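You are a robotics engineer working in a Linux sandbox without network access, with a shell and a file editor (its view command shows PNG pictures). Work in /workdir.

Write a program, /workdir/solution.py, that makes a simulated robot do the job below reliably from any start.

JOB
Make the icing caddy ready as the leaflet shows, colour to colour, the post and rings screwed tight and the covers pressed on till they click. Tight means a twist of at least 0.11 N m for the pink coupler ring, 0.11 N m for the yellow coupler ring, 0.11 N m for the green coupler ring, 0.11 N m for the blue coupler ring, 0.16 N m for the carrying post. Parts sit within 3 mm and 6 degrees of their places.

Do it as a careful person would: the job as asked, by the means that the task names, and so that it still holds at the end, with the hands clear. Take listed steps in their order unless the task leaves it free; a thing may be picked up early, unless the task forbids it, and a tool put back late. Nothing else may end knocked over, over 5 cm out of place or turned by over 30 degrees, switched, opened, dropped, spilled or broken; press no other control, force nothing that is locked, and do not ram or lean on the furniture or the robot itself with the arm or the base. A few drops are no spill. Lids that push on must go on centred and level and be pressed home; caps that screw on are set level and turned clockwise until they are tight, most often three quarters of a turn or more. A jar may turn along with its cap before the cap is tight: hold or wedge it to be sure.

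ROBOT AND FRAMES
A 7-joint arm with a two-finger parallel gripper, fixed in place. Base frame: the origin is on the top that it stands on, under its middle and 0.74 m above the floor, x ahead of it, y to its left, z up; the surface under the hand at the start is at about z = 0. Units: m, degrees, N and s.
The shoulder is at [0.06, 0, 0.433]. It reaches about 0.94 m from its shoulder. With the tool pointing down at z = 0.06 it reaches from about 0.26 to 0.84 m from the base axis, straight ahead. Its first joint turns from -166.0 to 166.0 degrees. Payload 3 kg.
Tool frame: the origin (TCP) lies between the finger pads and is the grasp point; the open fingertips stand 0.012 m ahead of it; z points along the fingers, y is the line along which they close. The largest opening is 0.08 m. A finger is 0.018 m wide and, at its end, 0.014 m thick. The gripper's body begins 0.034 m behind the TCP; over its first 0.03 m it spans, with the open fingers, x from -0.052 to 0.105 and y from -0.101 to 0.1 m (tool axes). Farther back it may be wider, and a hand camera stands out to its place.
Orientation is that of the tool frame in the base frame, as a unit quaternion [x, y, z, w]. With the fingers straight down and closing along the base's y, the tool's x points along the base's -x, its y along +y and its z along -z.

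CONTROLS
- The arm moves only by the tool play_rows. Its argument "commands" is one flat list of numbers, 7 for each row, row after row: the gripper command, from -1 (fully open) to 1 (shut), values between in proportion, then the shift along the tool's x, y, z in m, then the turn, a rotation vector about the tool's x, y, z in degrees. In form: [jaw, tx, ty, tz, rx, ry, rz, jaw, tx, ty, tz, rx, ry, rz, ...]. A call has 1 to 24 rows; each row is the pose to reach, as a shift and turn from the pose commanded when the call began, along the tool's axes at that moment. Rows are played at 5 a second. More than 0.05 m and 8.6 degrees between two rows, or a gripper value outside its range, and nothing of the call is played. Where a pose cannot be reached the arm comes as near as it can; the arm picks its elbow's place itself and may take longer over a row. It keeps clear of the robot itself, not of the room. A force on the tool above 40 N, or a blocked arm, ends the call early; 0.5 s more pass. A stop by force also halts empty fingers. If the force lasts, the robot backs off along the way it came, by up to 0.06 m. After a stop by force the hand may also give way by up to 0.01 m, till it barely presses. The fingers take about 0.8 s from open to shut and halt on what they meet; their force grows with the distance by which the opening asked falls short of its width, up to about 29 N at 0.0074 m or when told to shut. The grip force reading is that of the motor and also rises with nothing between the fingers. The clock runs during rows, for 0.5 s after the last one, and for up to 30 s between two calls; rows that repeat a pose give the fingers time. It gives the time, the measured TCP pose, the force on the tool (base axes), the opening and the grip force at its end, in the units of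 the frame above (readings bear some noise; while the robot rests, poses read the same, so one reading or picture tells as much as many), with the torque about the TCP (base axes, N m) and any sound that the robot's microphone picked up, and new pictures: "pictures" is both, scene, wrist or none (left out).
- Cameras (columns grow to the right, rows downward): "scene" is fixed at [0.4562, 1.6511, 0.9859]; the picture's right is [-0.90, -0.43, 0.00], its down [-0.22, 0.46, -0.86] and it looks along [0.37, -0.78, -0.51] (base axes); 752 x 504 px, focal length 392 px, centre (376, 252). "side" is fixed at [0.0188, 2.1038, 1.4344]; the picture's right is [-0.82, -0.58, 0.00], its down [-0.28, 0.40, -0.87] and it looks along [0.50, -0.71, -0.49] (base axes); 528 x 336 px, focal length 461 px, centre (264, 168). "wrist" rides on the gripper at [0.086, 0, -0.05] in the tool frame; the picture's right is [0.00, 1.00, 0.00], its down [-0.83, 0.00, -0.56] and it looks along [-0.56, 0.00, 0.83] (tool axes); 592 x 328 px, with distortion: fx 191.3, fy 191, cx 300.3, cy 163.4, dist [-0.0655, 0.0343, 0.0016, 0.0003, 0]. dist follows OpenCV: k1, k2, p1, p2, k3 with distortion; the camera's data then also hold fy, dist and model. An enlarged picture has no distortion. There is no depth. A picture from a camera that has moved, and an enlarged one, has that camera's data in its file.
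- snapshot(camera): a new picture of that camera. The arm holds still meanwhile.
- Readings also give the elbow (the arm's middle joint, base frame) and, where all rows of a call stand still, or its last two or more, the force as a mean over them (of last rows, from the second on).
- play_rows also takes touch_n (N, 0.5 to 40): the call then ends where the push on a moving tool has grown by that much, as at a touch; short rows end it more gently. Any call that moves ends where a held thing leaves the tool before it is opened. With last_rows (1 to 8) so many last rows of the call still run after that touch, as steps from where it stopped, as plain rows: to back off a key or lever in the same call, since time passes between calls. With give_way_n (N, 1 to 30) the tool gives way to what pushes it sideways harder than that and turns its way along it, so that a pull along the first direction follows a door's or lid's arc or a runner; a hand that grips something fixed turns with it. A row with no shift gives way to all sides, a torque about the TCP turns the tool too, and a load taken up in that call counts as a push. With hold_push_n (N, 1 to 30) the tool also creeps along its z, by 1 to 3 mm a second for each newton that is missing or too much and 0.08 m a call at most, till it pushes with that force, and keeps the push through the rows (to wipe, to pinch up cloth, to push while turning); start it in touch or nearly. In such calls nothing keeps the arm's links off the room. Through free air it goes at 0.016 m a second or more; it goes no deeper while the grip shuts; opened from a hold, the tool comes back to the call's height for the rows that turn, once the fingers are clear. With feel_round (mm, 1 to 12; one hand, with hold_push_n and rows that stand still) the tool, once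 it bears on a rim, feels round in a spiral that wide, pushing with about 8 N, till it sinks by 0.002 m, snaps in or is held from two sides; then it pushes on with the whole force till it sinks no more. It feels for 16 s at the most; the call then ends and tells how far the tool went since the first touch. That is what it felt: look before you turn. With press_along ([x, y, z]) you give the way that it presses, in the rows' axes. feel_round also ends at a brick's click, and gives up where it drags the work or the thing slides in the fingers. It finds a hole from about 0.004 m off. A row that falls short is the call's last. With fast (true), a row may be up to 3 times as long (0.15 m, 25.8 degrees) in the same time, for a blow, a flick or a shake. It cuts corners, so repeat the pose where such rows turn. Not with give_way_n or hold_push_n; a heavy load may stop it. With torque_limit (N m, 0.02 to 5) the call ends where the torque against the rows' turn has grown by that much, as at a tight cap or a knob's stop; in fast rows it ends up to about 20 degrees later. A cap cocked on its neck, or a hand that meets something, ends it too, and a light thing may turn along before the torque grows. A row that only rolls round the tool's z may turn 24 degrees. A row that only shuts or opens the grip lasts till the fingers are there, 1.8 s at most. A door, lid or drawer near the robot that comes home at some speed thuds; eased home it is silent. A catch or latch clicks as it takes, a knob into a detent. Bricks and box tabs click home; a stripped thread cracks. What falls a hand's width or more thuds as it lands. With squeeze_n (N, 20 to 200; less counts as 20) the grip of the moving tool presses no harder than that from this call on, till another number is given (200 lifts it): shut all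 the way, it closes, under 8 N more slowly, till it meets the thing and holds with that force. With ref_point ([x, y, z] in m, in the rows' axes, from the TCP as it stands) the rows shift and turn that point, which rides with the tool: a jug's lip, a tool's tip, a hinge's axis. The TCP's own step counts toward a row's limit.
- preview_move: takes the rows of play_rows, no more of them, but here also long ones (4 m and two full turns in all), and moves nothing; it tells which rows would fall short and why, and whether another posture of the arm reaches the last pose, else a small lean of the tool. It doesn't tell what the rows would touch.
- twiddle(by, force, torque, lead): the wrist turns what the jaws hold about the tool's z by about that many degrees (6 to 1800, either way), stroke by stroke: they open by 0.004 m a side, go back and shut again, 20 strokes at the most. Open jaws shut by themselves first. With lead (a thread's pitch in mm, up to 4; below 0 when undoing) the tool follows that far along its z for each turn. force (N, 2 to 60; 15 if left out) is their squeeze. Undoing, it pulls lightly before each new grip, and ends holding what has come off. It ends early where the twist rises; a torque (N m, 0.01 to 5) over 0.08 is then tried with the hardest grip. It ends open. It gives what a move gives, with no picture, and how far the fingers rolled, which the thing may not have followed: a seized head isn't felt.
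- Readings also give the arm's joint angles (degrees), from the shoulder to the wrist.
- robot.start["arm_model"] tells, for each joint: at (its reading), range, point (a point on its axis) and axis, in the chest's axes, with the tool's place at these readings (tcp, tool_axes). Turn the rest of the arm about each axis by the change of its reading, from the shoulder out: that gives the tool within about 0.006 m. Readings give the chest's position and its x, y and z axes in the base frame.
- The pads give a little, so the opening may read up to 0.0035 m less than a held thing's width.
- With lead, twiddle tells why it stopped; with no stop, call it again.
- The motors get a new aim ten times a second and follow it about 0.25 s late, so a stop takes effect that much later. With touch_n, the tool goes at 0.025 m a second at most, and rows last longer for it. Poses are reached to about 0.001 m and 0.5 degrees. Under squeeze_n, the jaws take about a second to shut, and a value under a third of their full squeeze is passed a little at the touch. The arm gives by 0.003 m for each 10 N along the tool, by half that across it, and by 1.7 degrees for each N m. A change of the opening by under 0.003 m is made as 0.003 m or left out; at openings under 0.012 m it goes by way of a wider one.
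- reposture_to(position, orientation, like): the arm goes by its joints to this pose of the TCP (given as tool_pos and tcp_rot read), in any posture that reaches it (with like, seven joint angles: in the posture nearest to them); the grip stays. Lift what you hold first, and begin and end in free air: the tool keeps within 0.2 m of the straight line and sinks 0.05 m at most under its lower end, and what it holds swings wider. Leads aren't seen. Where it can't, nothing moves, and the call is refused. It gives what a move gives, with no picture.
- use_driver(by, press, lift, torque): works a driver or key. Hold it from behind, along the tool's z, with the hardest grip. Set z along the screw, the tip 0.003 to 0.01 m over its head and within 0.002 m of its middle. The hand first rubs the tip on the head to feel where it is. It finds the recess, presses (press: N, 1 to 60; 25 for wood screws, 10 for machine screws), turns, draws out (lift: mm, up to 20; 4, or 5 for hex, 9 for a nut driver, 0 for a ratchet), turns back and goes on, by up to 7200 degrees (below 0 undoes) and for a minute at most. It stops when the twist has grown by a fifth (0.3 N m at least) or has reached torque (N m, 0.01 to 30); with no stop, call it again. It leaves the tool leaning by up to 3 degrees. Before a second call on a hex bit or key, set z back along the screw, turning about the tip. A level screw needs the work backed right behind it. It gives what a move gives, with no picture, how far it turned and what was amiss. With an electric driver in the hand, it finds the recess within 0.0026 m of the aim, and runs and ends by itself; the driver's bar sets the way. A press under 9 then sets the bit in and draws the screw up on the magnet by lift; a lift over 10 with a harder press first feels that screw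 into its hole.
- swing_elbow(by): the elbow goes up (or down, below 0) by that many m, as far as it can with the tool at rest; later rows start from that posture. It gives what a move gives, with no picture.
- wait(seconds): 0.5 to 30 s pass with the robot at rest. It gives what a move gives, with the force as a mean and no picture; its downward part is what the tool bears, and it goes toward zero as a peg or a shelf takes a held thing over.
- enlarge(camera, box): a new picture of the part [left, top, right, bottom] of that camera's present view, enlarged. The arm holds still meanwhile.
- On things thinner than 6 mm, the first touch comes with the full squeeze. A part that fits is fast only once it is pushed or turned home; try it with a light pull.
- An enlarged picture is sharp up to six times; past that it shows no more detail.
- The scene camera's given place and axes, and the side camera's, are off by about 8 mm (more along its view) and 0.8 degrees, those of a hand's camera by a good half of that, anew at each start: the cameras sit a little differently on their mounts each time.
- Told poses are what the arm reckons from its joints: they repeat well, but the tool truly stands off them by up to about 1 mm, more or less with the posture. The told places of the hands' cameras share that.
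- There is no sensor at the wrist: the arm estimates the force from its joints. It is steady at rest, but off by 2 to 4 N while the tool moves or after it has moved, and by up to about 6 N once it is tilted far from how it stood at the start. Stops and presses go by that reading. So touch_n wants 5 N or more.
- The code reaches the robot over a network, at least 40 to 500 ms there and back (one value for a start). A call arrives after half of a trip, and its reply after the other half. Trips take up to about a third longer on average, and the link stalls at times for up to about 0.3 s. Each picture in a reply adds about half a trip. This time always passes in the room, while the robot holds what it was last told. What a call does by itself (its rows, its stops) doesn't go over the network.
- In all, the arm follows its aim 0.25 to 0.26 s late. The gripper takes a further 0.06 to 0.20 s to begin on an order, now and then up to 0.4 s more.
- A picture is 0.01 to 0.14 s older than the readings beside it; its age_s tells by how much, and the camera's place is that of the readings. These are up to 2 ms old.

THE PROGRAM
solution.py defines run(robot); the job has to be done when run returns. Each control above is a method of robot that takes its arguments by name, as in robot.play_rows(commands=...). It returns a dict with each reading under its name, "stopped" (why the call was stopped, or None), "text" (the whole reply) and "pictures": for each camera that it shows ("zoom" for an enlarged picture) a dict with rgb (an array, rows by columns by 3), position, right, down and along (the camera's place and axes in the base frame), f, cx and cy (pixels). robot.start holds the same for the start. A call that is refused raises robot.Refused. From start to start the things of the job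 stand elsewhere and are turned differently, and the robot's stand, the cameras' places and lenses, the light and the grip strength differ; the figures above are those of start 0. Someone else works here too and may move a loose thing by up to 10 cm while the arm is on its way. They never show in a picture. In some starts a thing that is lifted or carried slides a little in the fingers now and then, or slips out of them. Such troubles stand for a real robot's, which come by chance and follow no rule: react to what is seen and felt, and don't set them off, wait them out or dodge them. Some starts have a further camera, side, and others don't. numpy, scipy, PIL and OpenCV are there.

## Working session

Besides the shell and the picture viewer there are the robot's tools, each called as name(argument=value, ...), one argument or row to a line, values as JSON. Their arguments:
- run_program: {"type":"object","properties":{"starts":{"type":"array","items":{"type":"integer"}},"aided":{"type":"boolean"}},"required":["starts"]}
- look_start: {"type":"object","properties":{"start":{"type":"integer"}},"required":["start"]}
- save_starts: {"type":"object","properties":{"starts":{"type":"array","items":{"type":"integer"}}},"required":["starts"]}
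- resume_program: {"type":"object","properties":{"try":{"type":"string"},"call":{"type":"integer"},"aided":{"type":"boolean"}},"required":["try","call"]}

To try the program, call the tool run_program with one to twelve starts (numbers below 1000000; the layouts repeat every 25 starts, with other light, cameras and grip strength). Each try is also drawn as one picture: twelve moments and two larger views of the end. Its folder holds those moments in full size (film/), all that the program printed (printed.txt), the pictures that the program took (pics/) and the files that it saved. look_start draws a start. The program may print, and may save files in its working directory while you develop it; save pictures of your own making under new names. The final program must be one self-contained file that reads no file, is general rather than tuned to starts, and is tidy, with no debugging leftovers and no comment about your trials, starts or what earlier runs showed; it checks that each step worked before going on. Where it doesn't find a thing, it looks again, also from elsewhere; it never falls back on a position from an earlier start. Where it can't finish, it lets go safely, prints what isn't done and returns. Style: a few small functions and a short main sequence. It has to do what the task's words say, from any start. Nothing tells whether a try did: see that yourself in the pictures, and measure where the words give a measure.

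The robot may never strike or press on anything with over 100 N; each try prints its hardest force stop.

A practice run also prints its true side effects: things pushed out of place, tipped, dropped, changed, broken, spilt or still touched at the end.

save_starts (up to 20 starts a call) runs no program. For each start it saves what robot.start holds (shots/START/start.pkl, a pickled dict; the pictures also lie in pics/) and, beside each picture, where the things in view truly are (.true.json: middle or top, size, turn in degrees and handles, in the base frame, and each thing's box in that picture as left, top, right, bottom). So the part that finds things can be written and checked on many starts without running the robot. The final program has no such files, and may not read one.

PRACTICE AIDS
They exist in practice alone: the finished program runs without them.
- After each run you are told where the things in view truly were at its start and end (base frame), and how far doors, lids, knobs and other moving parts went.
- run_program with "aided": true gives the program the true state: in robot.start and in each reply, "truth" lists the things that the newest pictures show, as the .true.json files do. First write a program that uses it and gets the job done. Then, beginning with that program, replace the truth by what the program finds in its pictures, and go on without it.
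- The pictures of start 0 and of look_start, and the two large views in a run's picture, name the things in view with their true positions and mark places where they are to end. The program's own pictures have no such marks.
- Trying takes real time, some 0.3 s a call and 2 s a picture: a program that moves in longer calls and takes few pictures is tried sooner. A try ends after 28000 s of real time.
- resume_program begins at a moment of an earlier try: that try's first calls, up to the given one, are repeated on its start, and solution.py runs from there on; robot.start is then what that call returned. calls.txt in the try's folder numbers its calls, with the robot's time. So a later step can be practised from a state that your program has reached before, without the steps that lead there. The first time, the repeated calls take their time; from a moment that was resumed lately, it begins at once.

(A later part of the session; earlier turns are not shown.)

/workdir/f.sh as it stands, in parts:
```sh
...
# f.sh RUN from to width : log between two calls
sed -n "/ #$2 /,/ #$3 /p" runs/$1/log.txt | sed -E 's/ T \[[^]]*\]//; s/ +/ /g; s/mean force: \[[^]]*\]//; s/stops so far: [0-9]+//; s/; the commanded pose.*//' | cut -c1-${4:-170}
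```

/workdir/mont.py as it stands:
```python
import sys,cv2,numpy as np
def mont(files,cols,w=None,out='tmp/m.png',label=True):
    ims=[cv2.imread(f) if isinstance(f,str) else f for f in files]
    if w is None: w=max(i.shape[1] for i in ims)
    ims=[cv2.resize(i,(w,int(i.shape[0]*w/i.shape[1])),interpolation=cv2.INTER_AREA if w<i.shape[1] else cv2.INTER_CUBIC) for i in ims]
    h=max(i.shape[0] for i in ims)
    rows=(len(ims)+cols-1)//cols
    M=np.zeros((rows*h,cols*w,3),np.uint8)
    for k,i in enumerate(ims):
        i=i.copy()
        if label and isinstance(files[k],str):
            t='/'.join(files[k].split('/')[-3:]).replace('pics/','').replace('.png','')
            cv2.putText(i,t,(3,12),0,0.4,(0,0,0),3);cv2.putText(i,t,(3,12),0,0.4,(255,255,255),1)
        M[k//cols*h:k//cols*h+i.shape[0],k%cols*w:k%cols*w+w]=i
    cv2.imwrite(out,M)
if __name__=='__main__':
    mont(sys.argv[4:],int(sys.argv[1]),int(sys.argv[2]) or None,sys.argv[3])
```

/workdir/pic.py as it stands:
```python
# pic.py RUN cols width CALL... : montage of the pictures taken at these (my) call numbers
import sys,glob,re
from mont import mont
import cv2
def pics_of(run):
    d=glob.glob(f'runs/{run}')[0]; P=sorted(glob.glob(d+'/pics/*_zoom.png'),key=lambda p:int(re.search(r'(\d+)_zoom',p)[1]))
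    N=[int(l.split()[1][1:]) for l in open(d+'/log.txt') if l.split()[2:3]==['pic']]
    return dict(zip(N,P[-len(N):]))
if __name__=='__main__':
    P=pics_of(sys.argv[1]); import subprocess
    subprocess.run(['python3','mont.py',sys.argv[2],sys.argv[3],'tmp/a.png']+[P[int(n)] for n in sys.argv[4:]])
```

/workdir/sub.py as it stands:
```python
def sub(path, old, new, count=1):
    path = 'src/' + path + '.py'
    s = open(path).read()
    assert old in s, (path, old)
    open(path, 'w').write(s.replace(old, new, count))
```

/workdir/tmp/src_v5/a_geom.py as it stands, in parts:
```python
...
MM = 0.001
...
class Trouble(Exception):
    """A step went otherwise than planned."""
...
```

```bash
cd /workdir && cat src/b_arm.py dev.py; grep -n "twist\|screw\|TROUBLE" runs/027_start14/log.txt | cut -c1-80 | head -90 | awk '{printf "%s | ", $0} END {print ""}' | sed -E 's/ +/ /g'
```

```text
# ---------------------------------------------------------------- the arm

# The robot's own stand: the half sizes and the top of its plate, and where its mast is.
PLATE, MAST = np.array([0.185, 0.21, 0.1]), np.array([-0.13, 0.15])


class Kinematics:
    """The arm's joints, for judging beforehand which poses it reaches and how it then stands."""

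    def __init__(self, start):
        model, chest = start["arm_model"], np.array(start["chest position"])
        self.zero = np.array(model["at"])
        self.points, self.axes = np.array(model["point"]) + chest, unit(np.array(model["axis"]))
        self.tool = pose(model["tcp"] + chest, np.array(model["tool_axes"]).T)
        self.low, self.high = np.array(model["range"]).T + np.array([[2], [-2]])
        self.low[3] += 20
        self.shunned = []

    def chain(self, joints):
        """The tool's poses and the joints' points and axes for rows of joint angles."""
        frame, points, axes = pose(np.zeros((len(joints), 3))), [], []
        for point, axis, angle in zip(self.points, self.axes, (joints - self.zero).T):
            points.append(carry(frame, point[None])[:, 0])
            axes.append(frame[:, :3, :3] @ axis)
            frame = frame @ pose(point) @ turn(axis, angle) @ pose(-point)
        return frame @ self.tool, np.stack(points, 1), np.stack(axes, 1)

    def first_guess(self, goals):
        bearing = heading(goals[:, :3, 3] - 0.2 * goals[:, :3, 2])
        roll = wrap(bearing - heading(goals[:, :3, 1]) + 90 + 45) - 45
        joints = np.tile([0.0, 30, 0, 100, 0, 45, 0], (len(goals), 1))
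        joints[:, 0], joints[:, 6] = bearing, roll
        return joints

    def solve(self, goals, joints=None, rounds=40):
        """Joint angles for tool poses, with the elbow kept up, and which poses they reach."""
        joints = self.first_guess(goals) if joints is None else joints + np.zeros((len(goals), 7))
        for done in range(rounds):
            tool, points, axes = self.chain(joints)
            error = np.hstack([goals[:, :3, 3] - tool[:, :3, 3], 0.3 * np.radians(turn_between(tool, goals))])
            rates = np.concatenate([np.cross(axes, tool[:, None, :3, 3] - points), 0.3 * axes], 2)
            wish = np.radians(joints) * [0, 0, -0.3, 0, 0, 0, 0] * (done < rounds - 6)
            rest = error - np.einsum("njk,nj->nk", rates, wish)
            square = np.swapaxes(rates, 1, 2) @ rates + 3e-4 * np.eye(6)
            step = np.degrees(wish + (rates @ np.linalg.solve(square, rest[..., None]))[..., 0])
            step /= np.maximum(1, np.abs(step).max(1, keepdims=True) / 20)
            joints = np.clip(joints + step, self.low, self.high)
        return joints, norm(error) < 1 * MM

    def slack(self, joints):
        """How many degrees the joint nearest to its limit has left."""
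        return np.minimum(joints - self.low, self.high - joints).min(-1)

    def strain(self, joints):
        """How awkward postures are: near a limit, with the elbow aside, the wrist straight or a link by the mast."""
        by_mast = norm(self.link_points(joints)[..., :2] - MAST).min(1)
        excesses = [(25 - self.slack(joints)) / 12, (np.abs(joints[:, 2]) - 10) / 12, (10 - joints[:, 5]) / 20,
                    (0.13 - by_mast) / 0.03]
        return (np.maximum(0, excesses) ** 2).sum(0)

    def link_points(self, joints):
        """Points along the elbow, the bowed forearm and the wrist; the links lie within 55 mm of them."""
        _, points, axes = self.chain(joints)
        elbow, wrist, flange = points[:, 3], points[:, 5], points[:, 6]
        forearm = axes[:, 4] * ((elbow - wrist) * axes[:, 4]).sum(1, keepdims=True)
        bow = ((0, 0), (0, 0.045), (0, 0.09), (0.1, 0.085), (0.2, 0.08), (0.3, 0.065), (0.4, 0.05), (0.5, 0),
               (0.6, 0), (0.7, 0), (0.8, 0))
        return np.stack([wrist + share * forearm + aside * axes[:, 5] for share, aside in bow]
                        + [elbow + aside * axes[:, 3] - 0.014 * Z for aside in (-0.06, 0, 0.06)]
                        + [(elbow + wrist + 0.75 * forearm) / 2]
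                        + [flange - back * axes[:, 6] for back in (0.1, 0.135)], 1)

    def headroom(self, joints, relief):
        """How far the links could sink before they came too near the things on the table."""
        points = self.link_points(joints)
        return np.min([points[..., 2] - relief.top(points, margin) - np.sqrt(70 ** 2 - (margin - 10) ** 2) * MM
                       for margin in (20, 40, 50, 60, 70)], (0, 2))


class Arm:
    """Moves the tool to poses in the base frame and keeps the newest readings."""

    def __init__(self, robot):
        self.robot, self.kinematics = robot, Kinematics(robot.start)
        self.jaw, self.sounds = -1.0, ""
        self.read(robot.start)

    def read(self, reply):
        self.reply = reply
        self.sounds += reply["text"].partition("heard:")[2]
        self.tool = pose(reply["tool_pos"], Rotation.from_quat(reply["tcp_rot"]).as_matrix())
        self.joints, self.width = np.array(reply["joint angles"]), reply["width"]
        return reply

    def play(self, poses, jaws=None, **options):
        """Plays tool poses as rows, over several calls if need be, until one is stopped."""
        jaws = jaws or [self.jaw] * len(poses)
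        for first in range(0, len(poses), 24):
            changes = inverse(self.tool) @ np.array(poses[first:first + 24])
            rows = np.column_stack([jaws[first:first + 24], changes[:, :3, 3], turn_between(np.eye(4), changes)])
            if self.read(self.robot.play_rows(commands=rows.ravel().tolist(), **options))["stopped"]:
                break
        return self.reply

    def move(self, goal, step=0.04, **options):
        return self.play([*line_of_poses(self.tool, goal, step), goal, goal], **options)

    def lower(self, goal, beyond):
        """Comes down to a pose and a little beyond it, slowly at the end, till the hand feels a touch."""
        near, last = shifted(goal, Z * 4 * MM), shifted(goal, -Z * beyond)
        self.play([*line_of_poses(self.tool, near, 3 * MM), *line_of_poses(near, last, 1.2 * MM), last], touch_n=7)

    def reach(self, goal, step=0.04):
        """Goes straight to a pose through free air."""
        for _ in range(3):
            self.move(goal, step)
            self.check_free()
            if self.off(goal) < 3 * MM:
                return
        raise OutOfReach(f"the arm fell short of a pose ({self.reply['stopped']})")

    def check_free(self):
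        if self.reply["stopped"] and "reach" not in self.reply["stopped"]:
            raise Trouble(f"the arm was stopped on its way ({self.reply['stopped']})")
        if norm(self.reply["ft_force"]) > 14:
            raise Trouble("the hand presses on something")

    def off(self, goal):
        return apart(self.tool, goal)

    def swing(self, goal, joints):
        """Goes by the joints to a pose in a given posture, or at least lifts the elbow if the tool is there."""
        orientation = Rotation.from_matrix(goal[:3, :3]).as_quat().tolist()
        like = self.kinematics.solve(goal[None], joints)[0][0].tolist()
        try:
            self.read(self.robot.reposture_to(position=goal[:3, 3].tolist(), orientation=orientation, like=like))
            self.check_free()
        except self.robot.Refused as refusal:
            if self.off(goal) > 0.03:
                raise OutOfReach(f"the arm found no way to a pose ({refusal})") from None
            self.read(self.robot.swing_elbow(by=0.3))

    def set_width(self, width):
        """Sets the opening that the fingers take during the next rows."""
        self.jaw = float(np.clip(1 - width / 0.04, -1, 1))

    def open(self, width):
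        self.set_width(width)
        self.play([self.tool] * 2)

    def shut(self):
        self.jaw = 1.0
        self.play([self.tool] * 2)

    def withdraw(self, width, rise=0.05):
        """Opens the fingers and rises."""
        self.set_width(width)
        goal = shifted(self.tool, Z * rise)
        self.play([self.tool, self.tool, *line_of_poses(self.tool, goal, 0.02), goal, goal])
        self.check_free()


# ---- development helpers
import pickle, time, base64, zlib
np.set_printoptions(precision=2, suppress=True, linewidth=200)
_T0 = time.time()
def dbg(*a):
    with open('log.txt', 'a') as f:
        print('%6.0f' % (time.time() - _T0), *['%.3g' % x if isinstance(x, (float, np.floating)) else x for x in a], file=f)
class Logged:
    def __init__(self, robot):
        self._r, self.start, self.Refused, self.n = robot, robot.start, robot.Refused, 0
    def __getattr__(self, name):
        def call(**k):
            self.n += 1
            short = {a: b for a, b in k.items() if a not in ('commands', 'position', 'orientation', 'like', 'box', 'camera')}
            if 'commands' in k:
                c = np.array(k['commands']).reshape(-1, 7); short = f"{len(c)}r j{c[-1,0]:.2f} {(c[-1,1:4]*1e3).round(1)} {c[-1,4:].round(1)} {short or ''}"
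            try: r = getattr(self._r, name)(**k)
            except self.Refused as e:
                dbg(f'#{self.n}', name, short, 'REFUSED', e); raise
            if name == 'enlarge': dbg(f'#{self.n} pic'); return r
            extra = [l for l in r['text'].split('\n') if not l.split(':')[0].strip() in ('clock','tool_pos','tcp_rot','ft_force','ft_torque','width','finger_force','joint angles','elbow','chest position','chest axes',"joints allow a turn about the tool's z of")]
            dbg(f'#{self.n}', name[:4], short, '-> t%.1f' % r['clock'], (np.array(r['tool_pos'])*1e3).round(1), 'F', r['ft_force'], 'T', r['ft_torque'], 'w%.1f' % (r['width']*1e3), 'q', np.round(r['joint angles']).astype(int), ' | '.join(extra))
            return r
        return call
def _plain(p): return {k: v for k, v in p.__dict__.items() if k != 'shape'}
def save_state(cell, name, **more):
    w = cell.world
    if w is None or cell.robot is None: return
    a, p = cell.arm, cell.plan
    st = dict(kin=a.kinematics.__dict__, mount=cell.mount.__dict__, jaw=a.jaw, sounds=a.sounds, aim=cell.goal, tool=a.tool, joints=a.joints, width=a.width, caddy=w.caddy, leaflet=w.leaflet, hue=w.hue, pockets=w.pockets, n=cell.robot.n,
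              parts=[_plain(q) for q in w.parts], blanks=[_plain(q) for q in w.blanks], held=w.parts.index(cell.held) if cell.held else None, grip=cell.grip, more=more,
              plan=p and (p.cost, (p.grip.frame, p.grip.width, p.grip.tilt, p.grip.cost, p.grip.rough), tuple(p.pick), tuple(p.put), p.place))
    pickle.dump(st, open(f'state_{cell.robot.n:04d}.pkl', 'wb')); dbg('STATE', cell.robot.n)
def load_state(cls, robot, st):
    cell = cls.__new__(cls); cell.robot = robot
    arm = cell.arm = Arm.__new__(Arm); arm.robot = robot; arm.kinematics = Kinematics.__new__(Kinematics); arm.kinematics.__dict__ = {'shunned': [], **st['kin']}
    arm.jaw, arm.sounds, cell.goal, arm.tool, arm.joints, arm.width = [st.get(k) for k in ('jaw', 'sounds', 'aim', 'tool', 'joints', 'width')]
    if robot is not None:
        robot.n = st['n']; arm.sounds = arm.sounds or ''
        arm.read(robot.start if 'tool_pos' in robot.start else robot.wait(seconds=0.5))
    cell.mount = Mount.__new__(Mount); cell.mount.__dict__ = st['mount']
    w = cell.world = World(st['caddy'], st['leaflet'], st['hue'], st.get('pockets', dict(zip(COLOURS, POCKETS))))
    for name in ('parts', 'blanks'):
        for d in st.get(name, []):
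            p = Part(d['kind'], d['colour'], d['frame']); p.__dict__.update(d); getattr(w, name).append(p)
    cell.held = None if st['held'] is None else w.parts[st['held']]; cell.grip = st['grip']; p = st.get('plan')
    cell.plan = p and Plan(p[0], cell.held, Grip(*p[1]), Hold(*p[2]), Hold(*p[3]), p[4])
    return cell
STATE = None
def resumed(robot):
    if STATE is None: return Cell(robot)
    cell = load_state(Cell, robot, STATE)
    if STATE['more'].get('upset'): recover(cell, None)
    return cell
140: 359 screw post 270 1.17e+03 | 143: 378 screw post 270 900 | 146: 399 screw post 270 630 | 149: 422 screw post 270 361 | 152: 452 screw post 270 90.4 | 155: 460 twist 0.01 | 159: 475 screw post 270 -1.98 | 162: 483 twist 0.26 | 166: 494 twist 0.28 | 403: 958 screw pink ring 270 555 | 406: 967 twist 0.01 | 410: 1005 screw pink ring 270 260 | 413: 1035 screw pink ring 270 -3.75 | 416: 1044 twist 0.39 | 420: 1057 twist 0.39 | 452: 1121 screw green ring 75 645 | 455: 1134 screw green ring 75 570 | 458: 1144 screw green ring 75 495 | 461: 1155 screw green ring 75 420 | 464: 1169 screw green ring 75 345 | 467: 1184 screw green ring 75 270 | 470: 1196 screw green ring 75 195 | 473: 1208 screw green ring 75 120 | 476: 1221 screw green ring 75 45.1 | 479: 1233 screw green ring 75 -6.86 | 482: 1243 twist 0.51 | 486: 1258 twist 0.45 | 520: 1373 screw blue ring 270 450 | 523: 1405 screw blue ring 270 179 | 526: 1434 screw blue ring 270 -3.11 | 529: 1444 twist 0.17 | 533: 1463 twist 0.12 | 537: 1479 twist 0.24 | 570: 1566 screw yellow ring 75 645 | 573: 1581 screw yellow ring 75 570 | 576: 1597 screw yellow ring 75 495 | 579: 1613 screw yellow ring 75 420 | 582: 1627 screw yellow ring 75 344 | 585: 1645 screw yellow ring 75 291 | 588: 1656 twist 0.06 | 592: 1676 screw yellow ring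 75 191 | 595: 1694 screw yellow ring 75 116 | 598: 1713 screw yellow ring 75 40.9 | 601: 1728 screw yellow ring 75 -33.5 | 604: 1736 screw yellow ring 75 -43.5 | 607: 1745 twist 0.24 | 611: 1759 twist 0.02 | 615: 1776 screw yellow ring 75 -126 | 618: 1786 twist 0.05 | 622: 1807 screw yellow ring 75 -212 | 625: 1818 twist 0.14 | 629: 1832 twist 0.09 | 633: 1847 twist 0.06 | 637: 1868 screw yellow ring 75 -316 | 640: 1878 twist 0.03 | 644: 1899 screw yellow ring 75 -415 | 647: 1910 twist 0.18 | 651: 1924 twist 0.07 | 655: 1937 twist 0.03 | 659: 1960 screw yellow ring 75 -565 | 662: 1970 twist -0.01 | 666: 1995 screw yellow ring 75 -666 | 669: 2006 twist 0.05 | 673: 2028 screw yellow ring 75 -766 | 674: 2028 TROUBLE the yellow ring did not get tight | 694: 2071 screw yellow ring 82.5 77.5 | 697: 2081 twist 0.05 | 701: 2096 screw yellow ring 82.5 43 | 704: 2106 twist 0.05 | 708: 2121 screw yellow ring 82.5 7.28 | 711: 2131 twist 0.19 | 715: 2147 twist 0.02 | 719: 2170 screw yellow ring 82.5 -125 | 722: 2180 twist 0.1 | 726: 2198 twist -0.03 | 730: 2221 screw yellow ring 82.5 -241 | 733: 2231 twist 0.04 | 737: 2255 screw yellow ring 82.5 -348 | 740: 2266 twist 0.19 | 744: 2283 twist 0.11 | 748: 2300 twist 0.07 | 752: 2314 twist 0.06 | 756: 2329 twist 0.03 | 760: 2350 screw yellow ring 82.5 -556 | 763: 2361 twist 0.09 | 767: 2377 twist 0.03 | 771: 2399 screw yellow ring 82.5 -689 | 774: 2408 twist 0.02 | 778: 2427 screw yellow ring 82.5 -778 | 779: 2427 TROUBLE the yellow ring did not get tight | 
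```

```bash
cd /workdir && sed -n '564,634p' runs/027_start14/log.txt | sed -E 's/ +/ /g; s/mean force: \[[^]]*\]//; s/stops so far: [0-9]+//; s/; the commanded pose.*//; s/.hold_push_n.: 4, .torque_limit.//' | cut -c1-250
```

```text
 1541 seated yellow ring 0.573 19.9 [-0.2 0.32 5.49] 0.271
 1544 #382 play 7r j-0.10 [ -0.6 -0. -14.4] [-0.2 -0.2 -7.3] -> t1016.1 [513.2 193.8 189. ] F [1.3, 0.4, 0.2] T [-0.27, 0.26, -0.07] w44.5 q [ 42 18 -17 139 12 25 22] 
 1546 #383 play 4r j-0.10 [ 0.3 -0.5 64. ] [0.1 0.2 0. ] -> t1017.9 [512.7 193.1 125.2] F [1.1, 0.0, -0.9] T [0.1, 0.01, -0.02] w44.5 q [ 38 28 -12 136 18 18 17] 
 1551 #384 play 2r j1.00 [-0. 0. 0.] [ 0. -0. -0.] -> t1019.9 [512.7 193.1 125.2] F [1.0, 0.4, -1.0] T [0.06, -0.02, -0.01] w34.0 q [ 38 28 -12 136 18 18 17] 
 1559 #385 play 5r j1.00 [-0. 0. 0.] [ 0. -0. 75.] {: 0.28} -> t1021.7 [513. 193.6 124.5] F [-1.6, 1.4, 3.9] T [-0.16, -0.17, -0.09] w33.8 q [ 53 31 -25 134 36 22 80] 
 1566 #386 play 9r j1.00 [-0.2 0. -0.5] [ -0.1 -0.4 -75.3] -> t1025.1 [512.7 193.5 124.1] F [0.2, 0.3, 0.6] T [-0.31, 0.05, -0.03] w34.4 q [ 37 28 -11 136 16 17 19] 
 1566 screw yellow ring 75 645
 1573 #387 play 5r j1.00 [0. 0. 0.] [-0. 0. 75.] {: 0.28} -> t1027.2 [512.5 193.2 123.4] F [0.7, -1.4, 4.1] T [-0.25, 0.25, 0.04] w34.4 q [ 52 31 -24 135 36 20 80] 
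 1581 #388 play 9r j1.00 [ 0.2 0.6 -1.6] [ -0.1 0.3 -75.1] -> t1031.0 [513.6 193.2 124.4] F [1.7, -0.2, 0.8] T [-0.04, 0.17, -0.06] w33.8 q [ 35 28 -10 136 16 17 18] 
 1581 screw yellow ring 75 570
 1590 #389 play 5r j1.00 [0. 0. 0.] [ 0. -0. 75.] {: 0.28} -> t1033.3 [513.3 193.1 124.1] F [-0.2, -1.2, 3.1] T [-0.25, -0.16, -0.14] w33.8 q [ 51 30 -23 135 34 20 81] 
 1597 #390 play 9r j1.00 [ 0.4 -0.2 -0.9] [ 0. 0.1 -74.8] -> t1037.4 [512.9 193.6 123.5] F [0.7, 2.2, 0.7] T [-0.26, 0.11, -0.05] w34.6 q [ 35 28 -9 136 15 17 20] 
 1597 screw yellow ring 75 495
 1605 #391 play 5r j1.00 [ 0. -0. 0.] [ 0. 0. 75.] {: 0.28} -> t1039.6 [513.2 193.5 122.5] F [-1.4, -4.4, 6.3] T [0.02, -0.12, -0.07] w34.6 q [ 50 30 -22 135 34 20 81] 
 1613 #392 play 9r j1.00 [-0. -0.1 -2.5] [ 0.1 0.1 -75.2] -> t1043.6 [512.8 193.7 123.3] F [1.3, -0.4, 0.5] T [-0.16, -0.01, 0.1] w33.8 q [ 34 28 -8 136 14 17 20] 
 1613 screw yellow ring 75 420
 1620 #393 play 5r j1.00 [-0. 0. 0.] [ 0. -0. 75.] {: 0.28} -> t1045.5 [513.4 193.7 122.8] F [0.5, -2.9, 2.9] T [0.13, -0.2, -0.02] w33.7 q [ 50 30 -22 135 33 20 82] 
 1627 #394 play 9r j1.00 [-0.2 -0.4 -2.2] [ -0. -0.2 -75.2] -> t1049.1 [512.4 194. 123.3] F [0.0, -0.5, 0.0] T [-0.04, 0.02, -0.16] w34.6 q [ 33 28 -7 136 13 17 20] 
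 1627 screw yellow ring 75 344
 1637 #395 play 5r j1.00 [-0. 0. 0.] [ 0. -0. 75.] {: 0.28} -> t1051.5 [513.3 193.2 123. ] F [-0.5, 1.3, 0.2] T [-0.06, -0.04, -0.04] w34.6 q [ 44 29 -17 135 27 18 64] stopped in row 5: the torque grew by the amount asked
 1645 #396 play 8r j1.00 [ 0.3 -0.1 -2. ] [ 0.1 0.1 -53.3] -> t1055.3 [512.8 193.5 124.4] F [2.1, 1.5, 1.6] T [-0.33, 0.05, 0.16] w34.0 q [ 32 27 -7 136 13 17 21] 
 1645 screw yellow ring 75 291
 1653 #397 play 6r j1.00 [0. 0. 0.] [ 0. -0. 25.] -> t1057.3 [512.5 193.6 124.6] F [0.7, 1.4, 0.5] T [-0.23, -0.12, 0.13] w34.0 q [ 37 28 -11 136 19 17 41] 
 1656 #398 play 2r j-0.10 [ 0. -0. 0.] [-0. 0. -0.] -> t1058.7 [512.7 193.6 124.8] F [0.4, 0.9, 0.7] T [-0.2, -0.03, 0.07] w43.9 q [ 37 28 -11 136 19 18 41] 
 1656 twist 0.06
 1660 #399 play 7r j1.00 [-0.4 0.1 -0.2] [ 0.2 -0.5 -24.8] -> t1061.6 [513.1 193.4 125.3] F [0.9, -0.5, 1.6] T [-0.1, -0.17, -0.04] w33.5 q [ 33 27 -8 136 11 17 23] 
 1669 #400 play 5r j1.00 [-0. 0. 0.] [ 0. 0. 75.] {: 0.38} -> t1063.8 [513.5 192.6 125.1] F [-0.1, -1.2, 5.1] T [-0.11, 0.06, 0.12] w33.5 q [ 49 30 -21 135 31 20 84] 
 1676 #401 play 9r j1.00 [ 0.9 -0.3 0.1] [ -0.1 0.4 -75.4] -> t1067.5 [512.8 194.1 124.1] F [1.9, 0.1, 0.7] T [-0.04, 0.12, -0.14] w34.4 q [ 32 27 -7 136 11 16 22] 
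 1676 screw yellow ring 75 191
 1686 #402 play 5r j1.00 [0. 0. 0.] [-0. 0. 75.] {: 0.38} -> t1070.2 [512.9 193.7 123.5] F [0.1, 0.4, 4.2] T [-0.22, -0.03, -0.07] w34.4 q [ 48 30 -20 135 31 19 83] 
 1694 #403 play 9r j1.00 [-0.3 0.1 -1.5] [ 0.5 0.1 -75.1] -> t1073.9 [513.2 193.9 124.2] F [0.0, -2.1, -0.8] T [0.08, -0.04, -0.09] w33.5 q [ 31 28 -7 136 10 17 23] 
 1694 screw yellow ring 75 116
 1706 #404 play 5r j1.00 [0. 0. 0.] [-0. 0. 75.] {: 0.38} -> t1076.4 [513.5 193.3 123.7] F [-0.3, -3.3, 4.1] T [-0.15, -0.23, -0.16] w33.5 q [ 48 30 -20 135 30 20 84] 
 1713 #405 play 9r j1.00 [ 0.2 -0.4 -1.3] [ -0.4 -0.1 -75. ] -> t1079.8 [512.5 193.7 124. ] F [0.6, 0.5, -0.3] T [-0.09, 0.08, 0.0] w34.4 q [ 30 27 -6 137 10 16 23] 
 1713 screw yellow ring 75 40.9
 1719 #406 play 5r j1.00 [-0. -0. 0.] [-0. -0. 75.] {: 0.38} -> t1081.6 [512.7 193.7 122.8] F [-0.9, -1.2, 2.1] T [-0.14, -0.15, 0.26] w34.6 q [ 47 30 -19 135 30 19 83] 
 1728 #407 play 9r j1.00 [-0.3 0.3 -2.2] [ 0.1 -0.1 -74.3] -> t1085.6 [512.8 193.5 123.8] F [1.0, -0.3, -0.9] T [-0.06, -0.03, 0.01] w33.7 q [ 31 27 -6 136 9 17 25] 
 1728 screw yellow ring 75 -33.5
 1731 #408 play 5r j1.00 [-0. 0. 0.] [-0. 0. 75.] {: 0.38} -> t1086.8 [513. 193.3 123.7] F [0.6, 0.4, -0.2] T [-0.1, 0.13, -0.06] w34.4 q [ 31 28 -7 136 10 16 26] stopped in row 2: the torque grew by the amount asked
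 1736 #409 play 6r j1.00 [-0. 0.1 -1.3] [-0.2 0.2 -2.8] -> t1089.5 [513.4 193.1 124.7] F [0.9, 0.0, 0.8] T [-0.12, 0.03, 0.01] w34.2 q [ 30 27 -5 136 10 16 23] 
 1736 screw yellow ring 75 -43.5
 1742 #410 play 6r j1.00 [0. 0. 0.] [-0. 0. 25.] -> t1091.5 [513.3 192.9 125.1] F [2.8, -2.1, 1.5] T [-0.14, 0.02, 0.31] w33.5 q [ 36 28 -10 136 16 17 44] 
 1745 #411 play 2r j-0.10 [0. 0. 0.] [ 0. -0. 0.] -> t1093.0 [513.1 193.5 125. ] F [1.1, -1.0, 1.3] T [0.03, 0.02, 0.07] w44.5 q [ 36 28 -10 136 16 17 44] 
 1745 twist 0.24
 1750 #412 play 7r j1.00 [-0. -0.1 0. ] [ 0. 0.2 -24.7] -> t1096.1 [512.9 193. 125. ] F [1.2, -0.4, 1.3] T [-0.09, 0.03, 0.04] w33.8 q [ 30 27 -6 136 9 17 24] 
 1756 #413 play 6r j1.00 [ 0. -0. 0.] [ 0. -0. 25.] -> t1098.1 [513. 192.9 125.1] F [2.8, 0.3, 0.5] T [-0.21, 0.17, 0.0] w33.7 q [ 35 28 -10 136 16 18 43] 
 1759 #414 play 2r j-0.10 [-0. 0. 0.] [-0. 0. -0.] -> t1099.6 [513. 192.8 125. ] F [2.5, 0.7, 0.9] T [-0.26, 0.24, -0.02] w43.6 q [ 35 28 -10 136 16 18 44] 
 1759 twist 0.02
 1764 #415 play 7r j1.00 [0.3 0.6 0. ] [ 0.1 -0.4 -25.1] -> t1102.4 [513.2 194. 125.2] F [1.2, -1.1, 0.5] T [-0.05, 0.03, 0.15] w33.7 q [ 31 27 -6 136 8 17 25] 
 1769 #416 play 5r j1.00 [ 0. -0. 0.] [-0. -0. 75.] {: 0.48} -> t1104.1 [512.4 194.2 124.3] F [2.4, -0.7, 1.1] T [-0.01, 0.18, 0.02] w34.0 q [ 38 28 -12 136 17 18 51] stopped in row 3: the torque grew by the amount asked
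 1776 #417 play 7r j1.00 [-1. -0.1 -0.7] [ -0.3 0.1 -32.6] -> t1107.2 [512.9 193.3 124.8] F [1.4, -0.7, 1.3] T [0.05, 0.05, 0.13] w33.8 q [ 30 27 -5 136 8 17 24] 
 1776 screw yellow ring 75 -126
 1783 #418 play 6r j1.00 [0. 0. 0.] [-0. -0. 25.] -> t1109.2 [513.1 192.9 124.9] F [0.6, -1.9, 0.6] T [-0.02, 0.03, 0.05] w33.7 q [ 35 28 -10 136 15 17 44] 
 1786 #419 play 2r j-0.10 [0. 0. 0.] [-0. 0. -0.] -> t1110.6 [513.1 192.9 124.8] F [0.9, -1.4, 0.4] T [-0.04, 0.04, 0.0] w43.6 q [ 35 28 -10 136 15 17 44] 
 1786 twist 0.05
 1790 #420 play 7r j1.00 [ 0.3 0.4 -0.2] [ -0.1 -0.1 -24.8] -> t1113.5 [512.8 194. 126. ] F [0.7, -1.6, 1.3] T [-0.32, 0.0, 0.01] w33.7 q [ 30 27 -5 137 8 16 25] 
 1799 #421 play 5r j1.00 [0. 0. 0.] [ 0. 0. 75.] {: 0.58} -> t1115.8 [512.6 194.4 124.4] F [-0.8, -1.0, 1.2] T [-0.18, -0.09, -0.17] w34.2 q [ 43 29 -16 136 25 19 74] stopped in row 5: the torque grew by the amount asked
 1807 #422 play 8r j1.00 [-1.1 0.1 -0.6] [ -0.2 0. -61.4] -> t1119.3 [513. 193. 124.8] F [1.7, 1.1, 2.3] T [-0.09, 0.03, -0.05] w34.0 q [ 29 27 -5 136 8 17 24] 
 1807 screw yellow ring 75 -212
 1814 #423 play 6r j1.00 [ 0. -0. -0.] [-0. -0. 25.] -> t1121.3 [513.5 192.8 125. ] F [2.5, -1.1, 0.4] T [-0.23, -0.05, 0.08] w33.5 q [ 35 28 -10 136 15 17 45] 
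 1818 #424 play 2r j-0.10 [-0. -0. 0.] [0. 0. 0.] -> t1122.9 [513.3 193.4 124.9] F [0.6, 1.0, -0.2] T [-0.1, -0.05, -0.06] w43.6 q [ 34 28 -9 136 15 17 44] 
 1818 twist 0.14
 1822 #425 play 7r j1.00 [ 0.2 -0.1 -0.1] [ 0.1 -0.2 -24.8] -> t1125.7 [512.8 193.5 125.5] F [1.8, 0.8, -0.2] T [-0.26, 0.04, 0.03] w33.8 q [ 30 27 -5 136 7 17 26] 
 1829 #426 play 6r j1.00 [0. 0. 0.] [-0. 0. 25.] -> t1127.7 [512.7 193.3 125.5] F [-0.5, -0.2, 0.2] T [-0.07, -0.1, -0.08] w33.7 q [ 35 27 -9 136 15 17 45] 
 1832 #427 play 2r j-0.10 [0. 0. 0.] [ 0. -0. 0.] -> t1129.1 [512.7 193.3 125.4] F [-0.4, 0.3, 0.0] T [-0.07, -0.09, -0.17] w43.6 q [ 35 28 -9 136 15 17 45] 
 1832 twist 0.09
 1837 #428 play 7r j1.00 [-0.2 0.3 0.4] [ -0.1 0.1 -25.1] -> t1132.2 [512.9 193.3 124.8] F [-1.1, -0.4, 0.1] T [0.04, -0.13, -0.06] w33.5 q [ 28 27 -4 136 8 16 24] 
 1844 #429 play 6r j1.00 [0. 0. 0.] [-0. -0. 25.] -> t1134.2 [512.6 193.5 124.9] F [0.7, -1.7, -0.3] T [-0.21, 0.06, -0.02] w33.7 q [ 35 28 -9 136 14 17 45] 
 1847 #430 play 2r j-0.10 [-0. 0. 0.] [ 0. -0. 0.] -> t1135.6 [512.6 193.6 124.9] F [1.5, 0.3, -0.9] T [-0.14, 0.08, -0.08] w43.6 q [ 35 28 -9 136 14 17 45] 
 1847 twist 0.06
 1853 #431 play 7r j1.00 [-0.5 0.1 -0.1] [ -0.1 0.1 -24.9] -> t1139.0 [513.4 193.5 124.5] F [2.0, -0.3, 1.1] T [-0.16, 0.02, -0.02] w33.5 q [ 29 27 -4 136 8 16 25] 
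```

```bash
cd /workdir && cp -r src tmp/src_v6 && cat > tmp/ed.py <<'E'
import sys; sys.path.insert(0,'.')
from sub import sub
sub('k_seat','''            limit = min(1, limit + 0.1 * (not resists))
            proofs = (proofs + (twist > thread.twist + 0.04)) * (resists or to_go < -90)
            if proofs >= (2 if to_go < 20 else 4):
''','''            proofs += twist > thread.twist + 0.04
            if to_go > 0 and not resists:
                proofs, limit = 0, min(1, limit + 0.1)
            if proofs >= (3 + min(0, to_go) / 180 if to_go < 20 else 5):
''')
sub('k_seat','''            resists = bool(stopped) or to_go < -45
''','''            proofs, resists = proofs + bool(stopped), bool(stopped) or to_go < -45
''')
sub('k_seat','''    while to_go > -360 * 5 / thread.pitch and abs(arm.width - thread.width) < 4.5 * MM:''','''    while abs(arm.width - thread.width) < 4.5 * MM:''')
sub('k_seat','''    """Turns a part clockwise, stroke by stroke, till it bears the twist that is asked for."""
''','''    """Turns a part clockwise, stroke by stroke, till it has borne the twist that is asked for several times.

    The twist is a noisy reading; the farther the fingers have turned past the thread's end, the fewer proofs it takes.
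    """
''')
sub('k_seat','''raise Trouble(f"the {part} did not get tight")''','''raise Trouble(f"the fingers lost the {part} before it was tight")''')
E
python3 tmp/ed.py; grep -n "pink cover" runs/027_start14/log.txt | cut -c1-120; grep -n " pic" runs/027_start14/log.txt | awk '{printf "%s ", $3}' | cut -c1-200; python3 pic.py 027_start14 3 500 22 24 26 36 38 40
```

```text
51:   140 found pink cover 0.451 6.36 [0.11 0.38 0.06] 90 0
80:   209 found pink cover 0.535 8.11 [0.6  0.06 0.03] 90 0
1257:  3956 options pink cover pink 0.006 [np.float64(3.3)]
1258:  3956 PLAN pink cover pink 3.3 45 0.028 0.04 [0.6  0.06 0.03] 90
1262:  3962 refit pink cover 0 0 [0. 0. 0.] [0. 0. 0.]
1264:  3963 options pink cover pink 0.006 [np.float64(3.3)]
1265:  3963 PLAN pink cover pink 3.3 45 0.028 0.04 [0.6  0.06 0.03] 90
1272:  3979 refit pink cover 0 -41.2 [9.42 2.78 0.  ] [0.   0.   8.69]
1273:  3979 TROUBLE the pink cover is no longer where it was
1307:  4037 found pink cover 0.408 1.46 [0.09 0.37 0.02] 0.000253 0
1308:  4037 found pink cover 0.313 -10 [0.1  0.38 0.06] 90 0
1330:  4076 found pink cover 0.402 0.433 [0.08 0.37 0.01] 90 0
1373:  4151 options pink cover pink 0.006 [np.float64(12.1), np.float64(26.4)]
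1374:  4151 PLAN pink cover None 7.06 -142 0.028 0.04 [0.08 0.37 0.01] 90
1379:  4161 refit pink cover 0.433 2.74 [ 6.91 -5.32  0.  ] [113.31 139.86   0.  ]
1445:  4277 found pink cover 0.395 -1.01 [0.09 0.37 0.02] 0.000659 1
1446:  4277 found pink cover 0.313 -10.1 [0.1  0.38 0.06] 90 0
1468:  4317 found pink cover 0.349 -10.1 [0.09 0.37 0.02] 0.000527 1
1491:  4356 found pink cover 0.495 7.81 [0.11 0.39 0.06] 90 0
1492:  4356 found pink cover 0.361 -7.33 [0.09 0.37 0.02] 0.00127 1
1514:  4396 found pink cover 0.368 -5.64 [0.08 0.37 0.01] 90 1
1541:  4440 found pink cover 0.395 -0.82 [0.09 0.37 0.02] 0.000596 1
1542:  4440 found pink cover 0.328 -9.59 [0.1  0.38 0.06] 84.8 0
1566:  4485 found pink cover 0.389 -1.95 [0.08 0.37 0.01] 90 1
1567:  4485 found pink cover 0 -36.4 [0.08 0.37 0.1 ] 99.9 0
1591:  4525 found pink cover 0.372 -5.17 [0.09 0.37 0.02] 0.000348 1
1592:  4525 found pink cover 0.348 -9.68 [0.1  0.38 0.05] 95.8 0
1615:  4565 found pink cover 0.397 -0.478 [0.08 0.37 0.01] 90 1
#2 #5 #8 #11 #14 #19 #21 #23 #25 #27 #29 #31 #33 #35 #37 #40 #43 #45 #47 #49 #51 #53 #55 #57 #59 #61 #63 #67 #73 #83 #91 #95 #122 #125 #127 #136 #140 #142 #148 #152 #154 #161 #165 #167 #177 #181 #188 Traceback (most recent call last):
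  File "/workdir/pic.py", line 11, in <module>
    subprocess.run(['python3','mont.py',sys.argv[2],sys.argv[3],'tmp/a.png']+[P[int(n)] for n in sys.argv[4:]])
                                                                              ~^^^^^^^^
KeyError: 22
```

View /workdir/tmp/a.png

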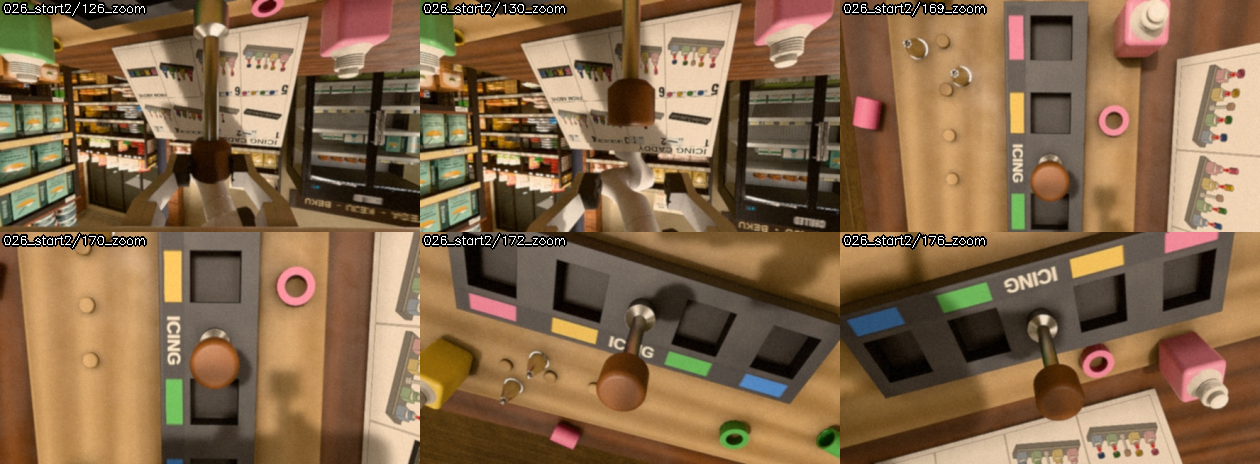

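```bash
cd /workdir && python3 pic.py 027_start14 3 500 19 21 23 35 37 918
```

```text
(no output)
```

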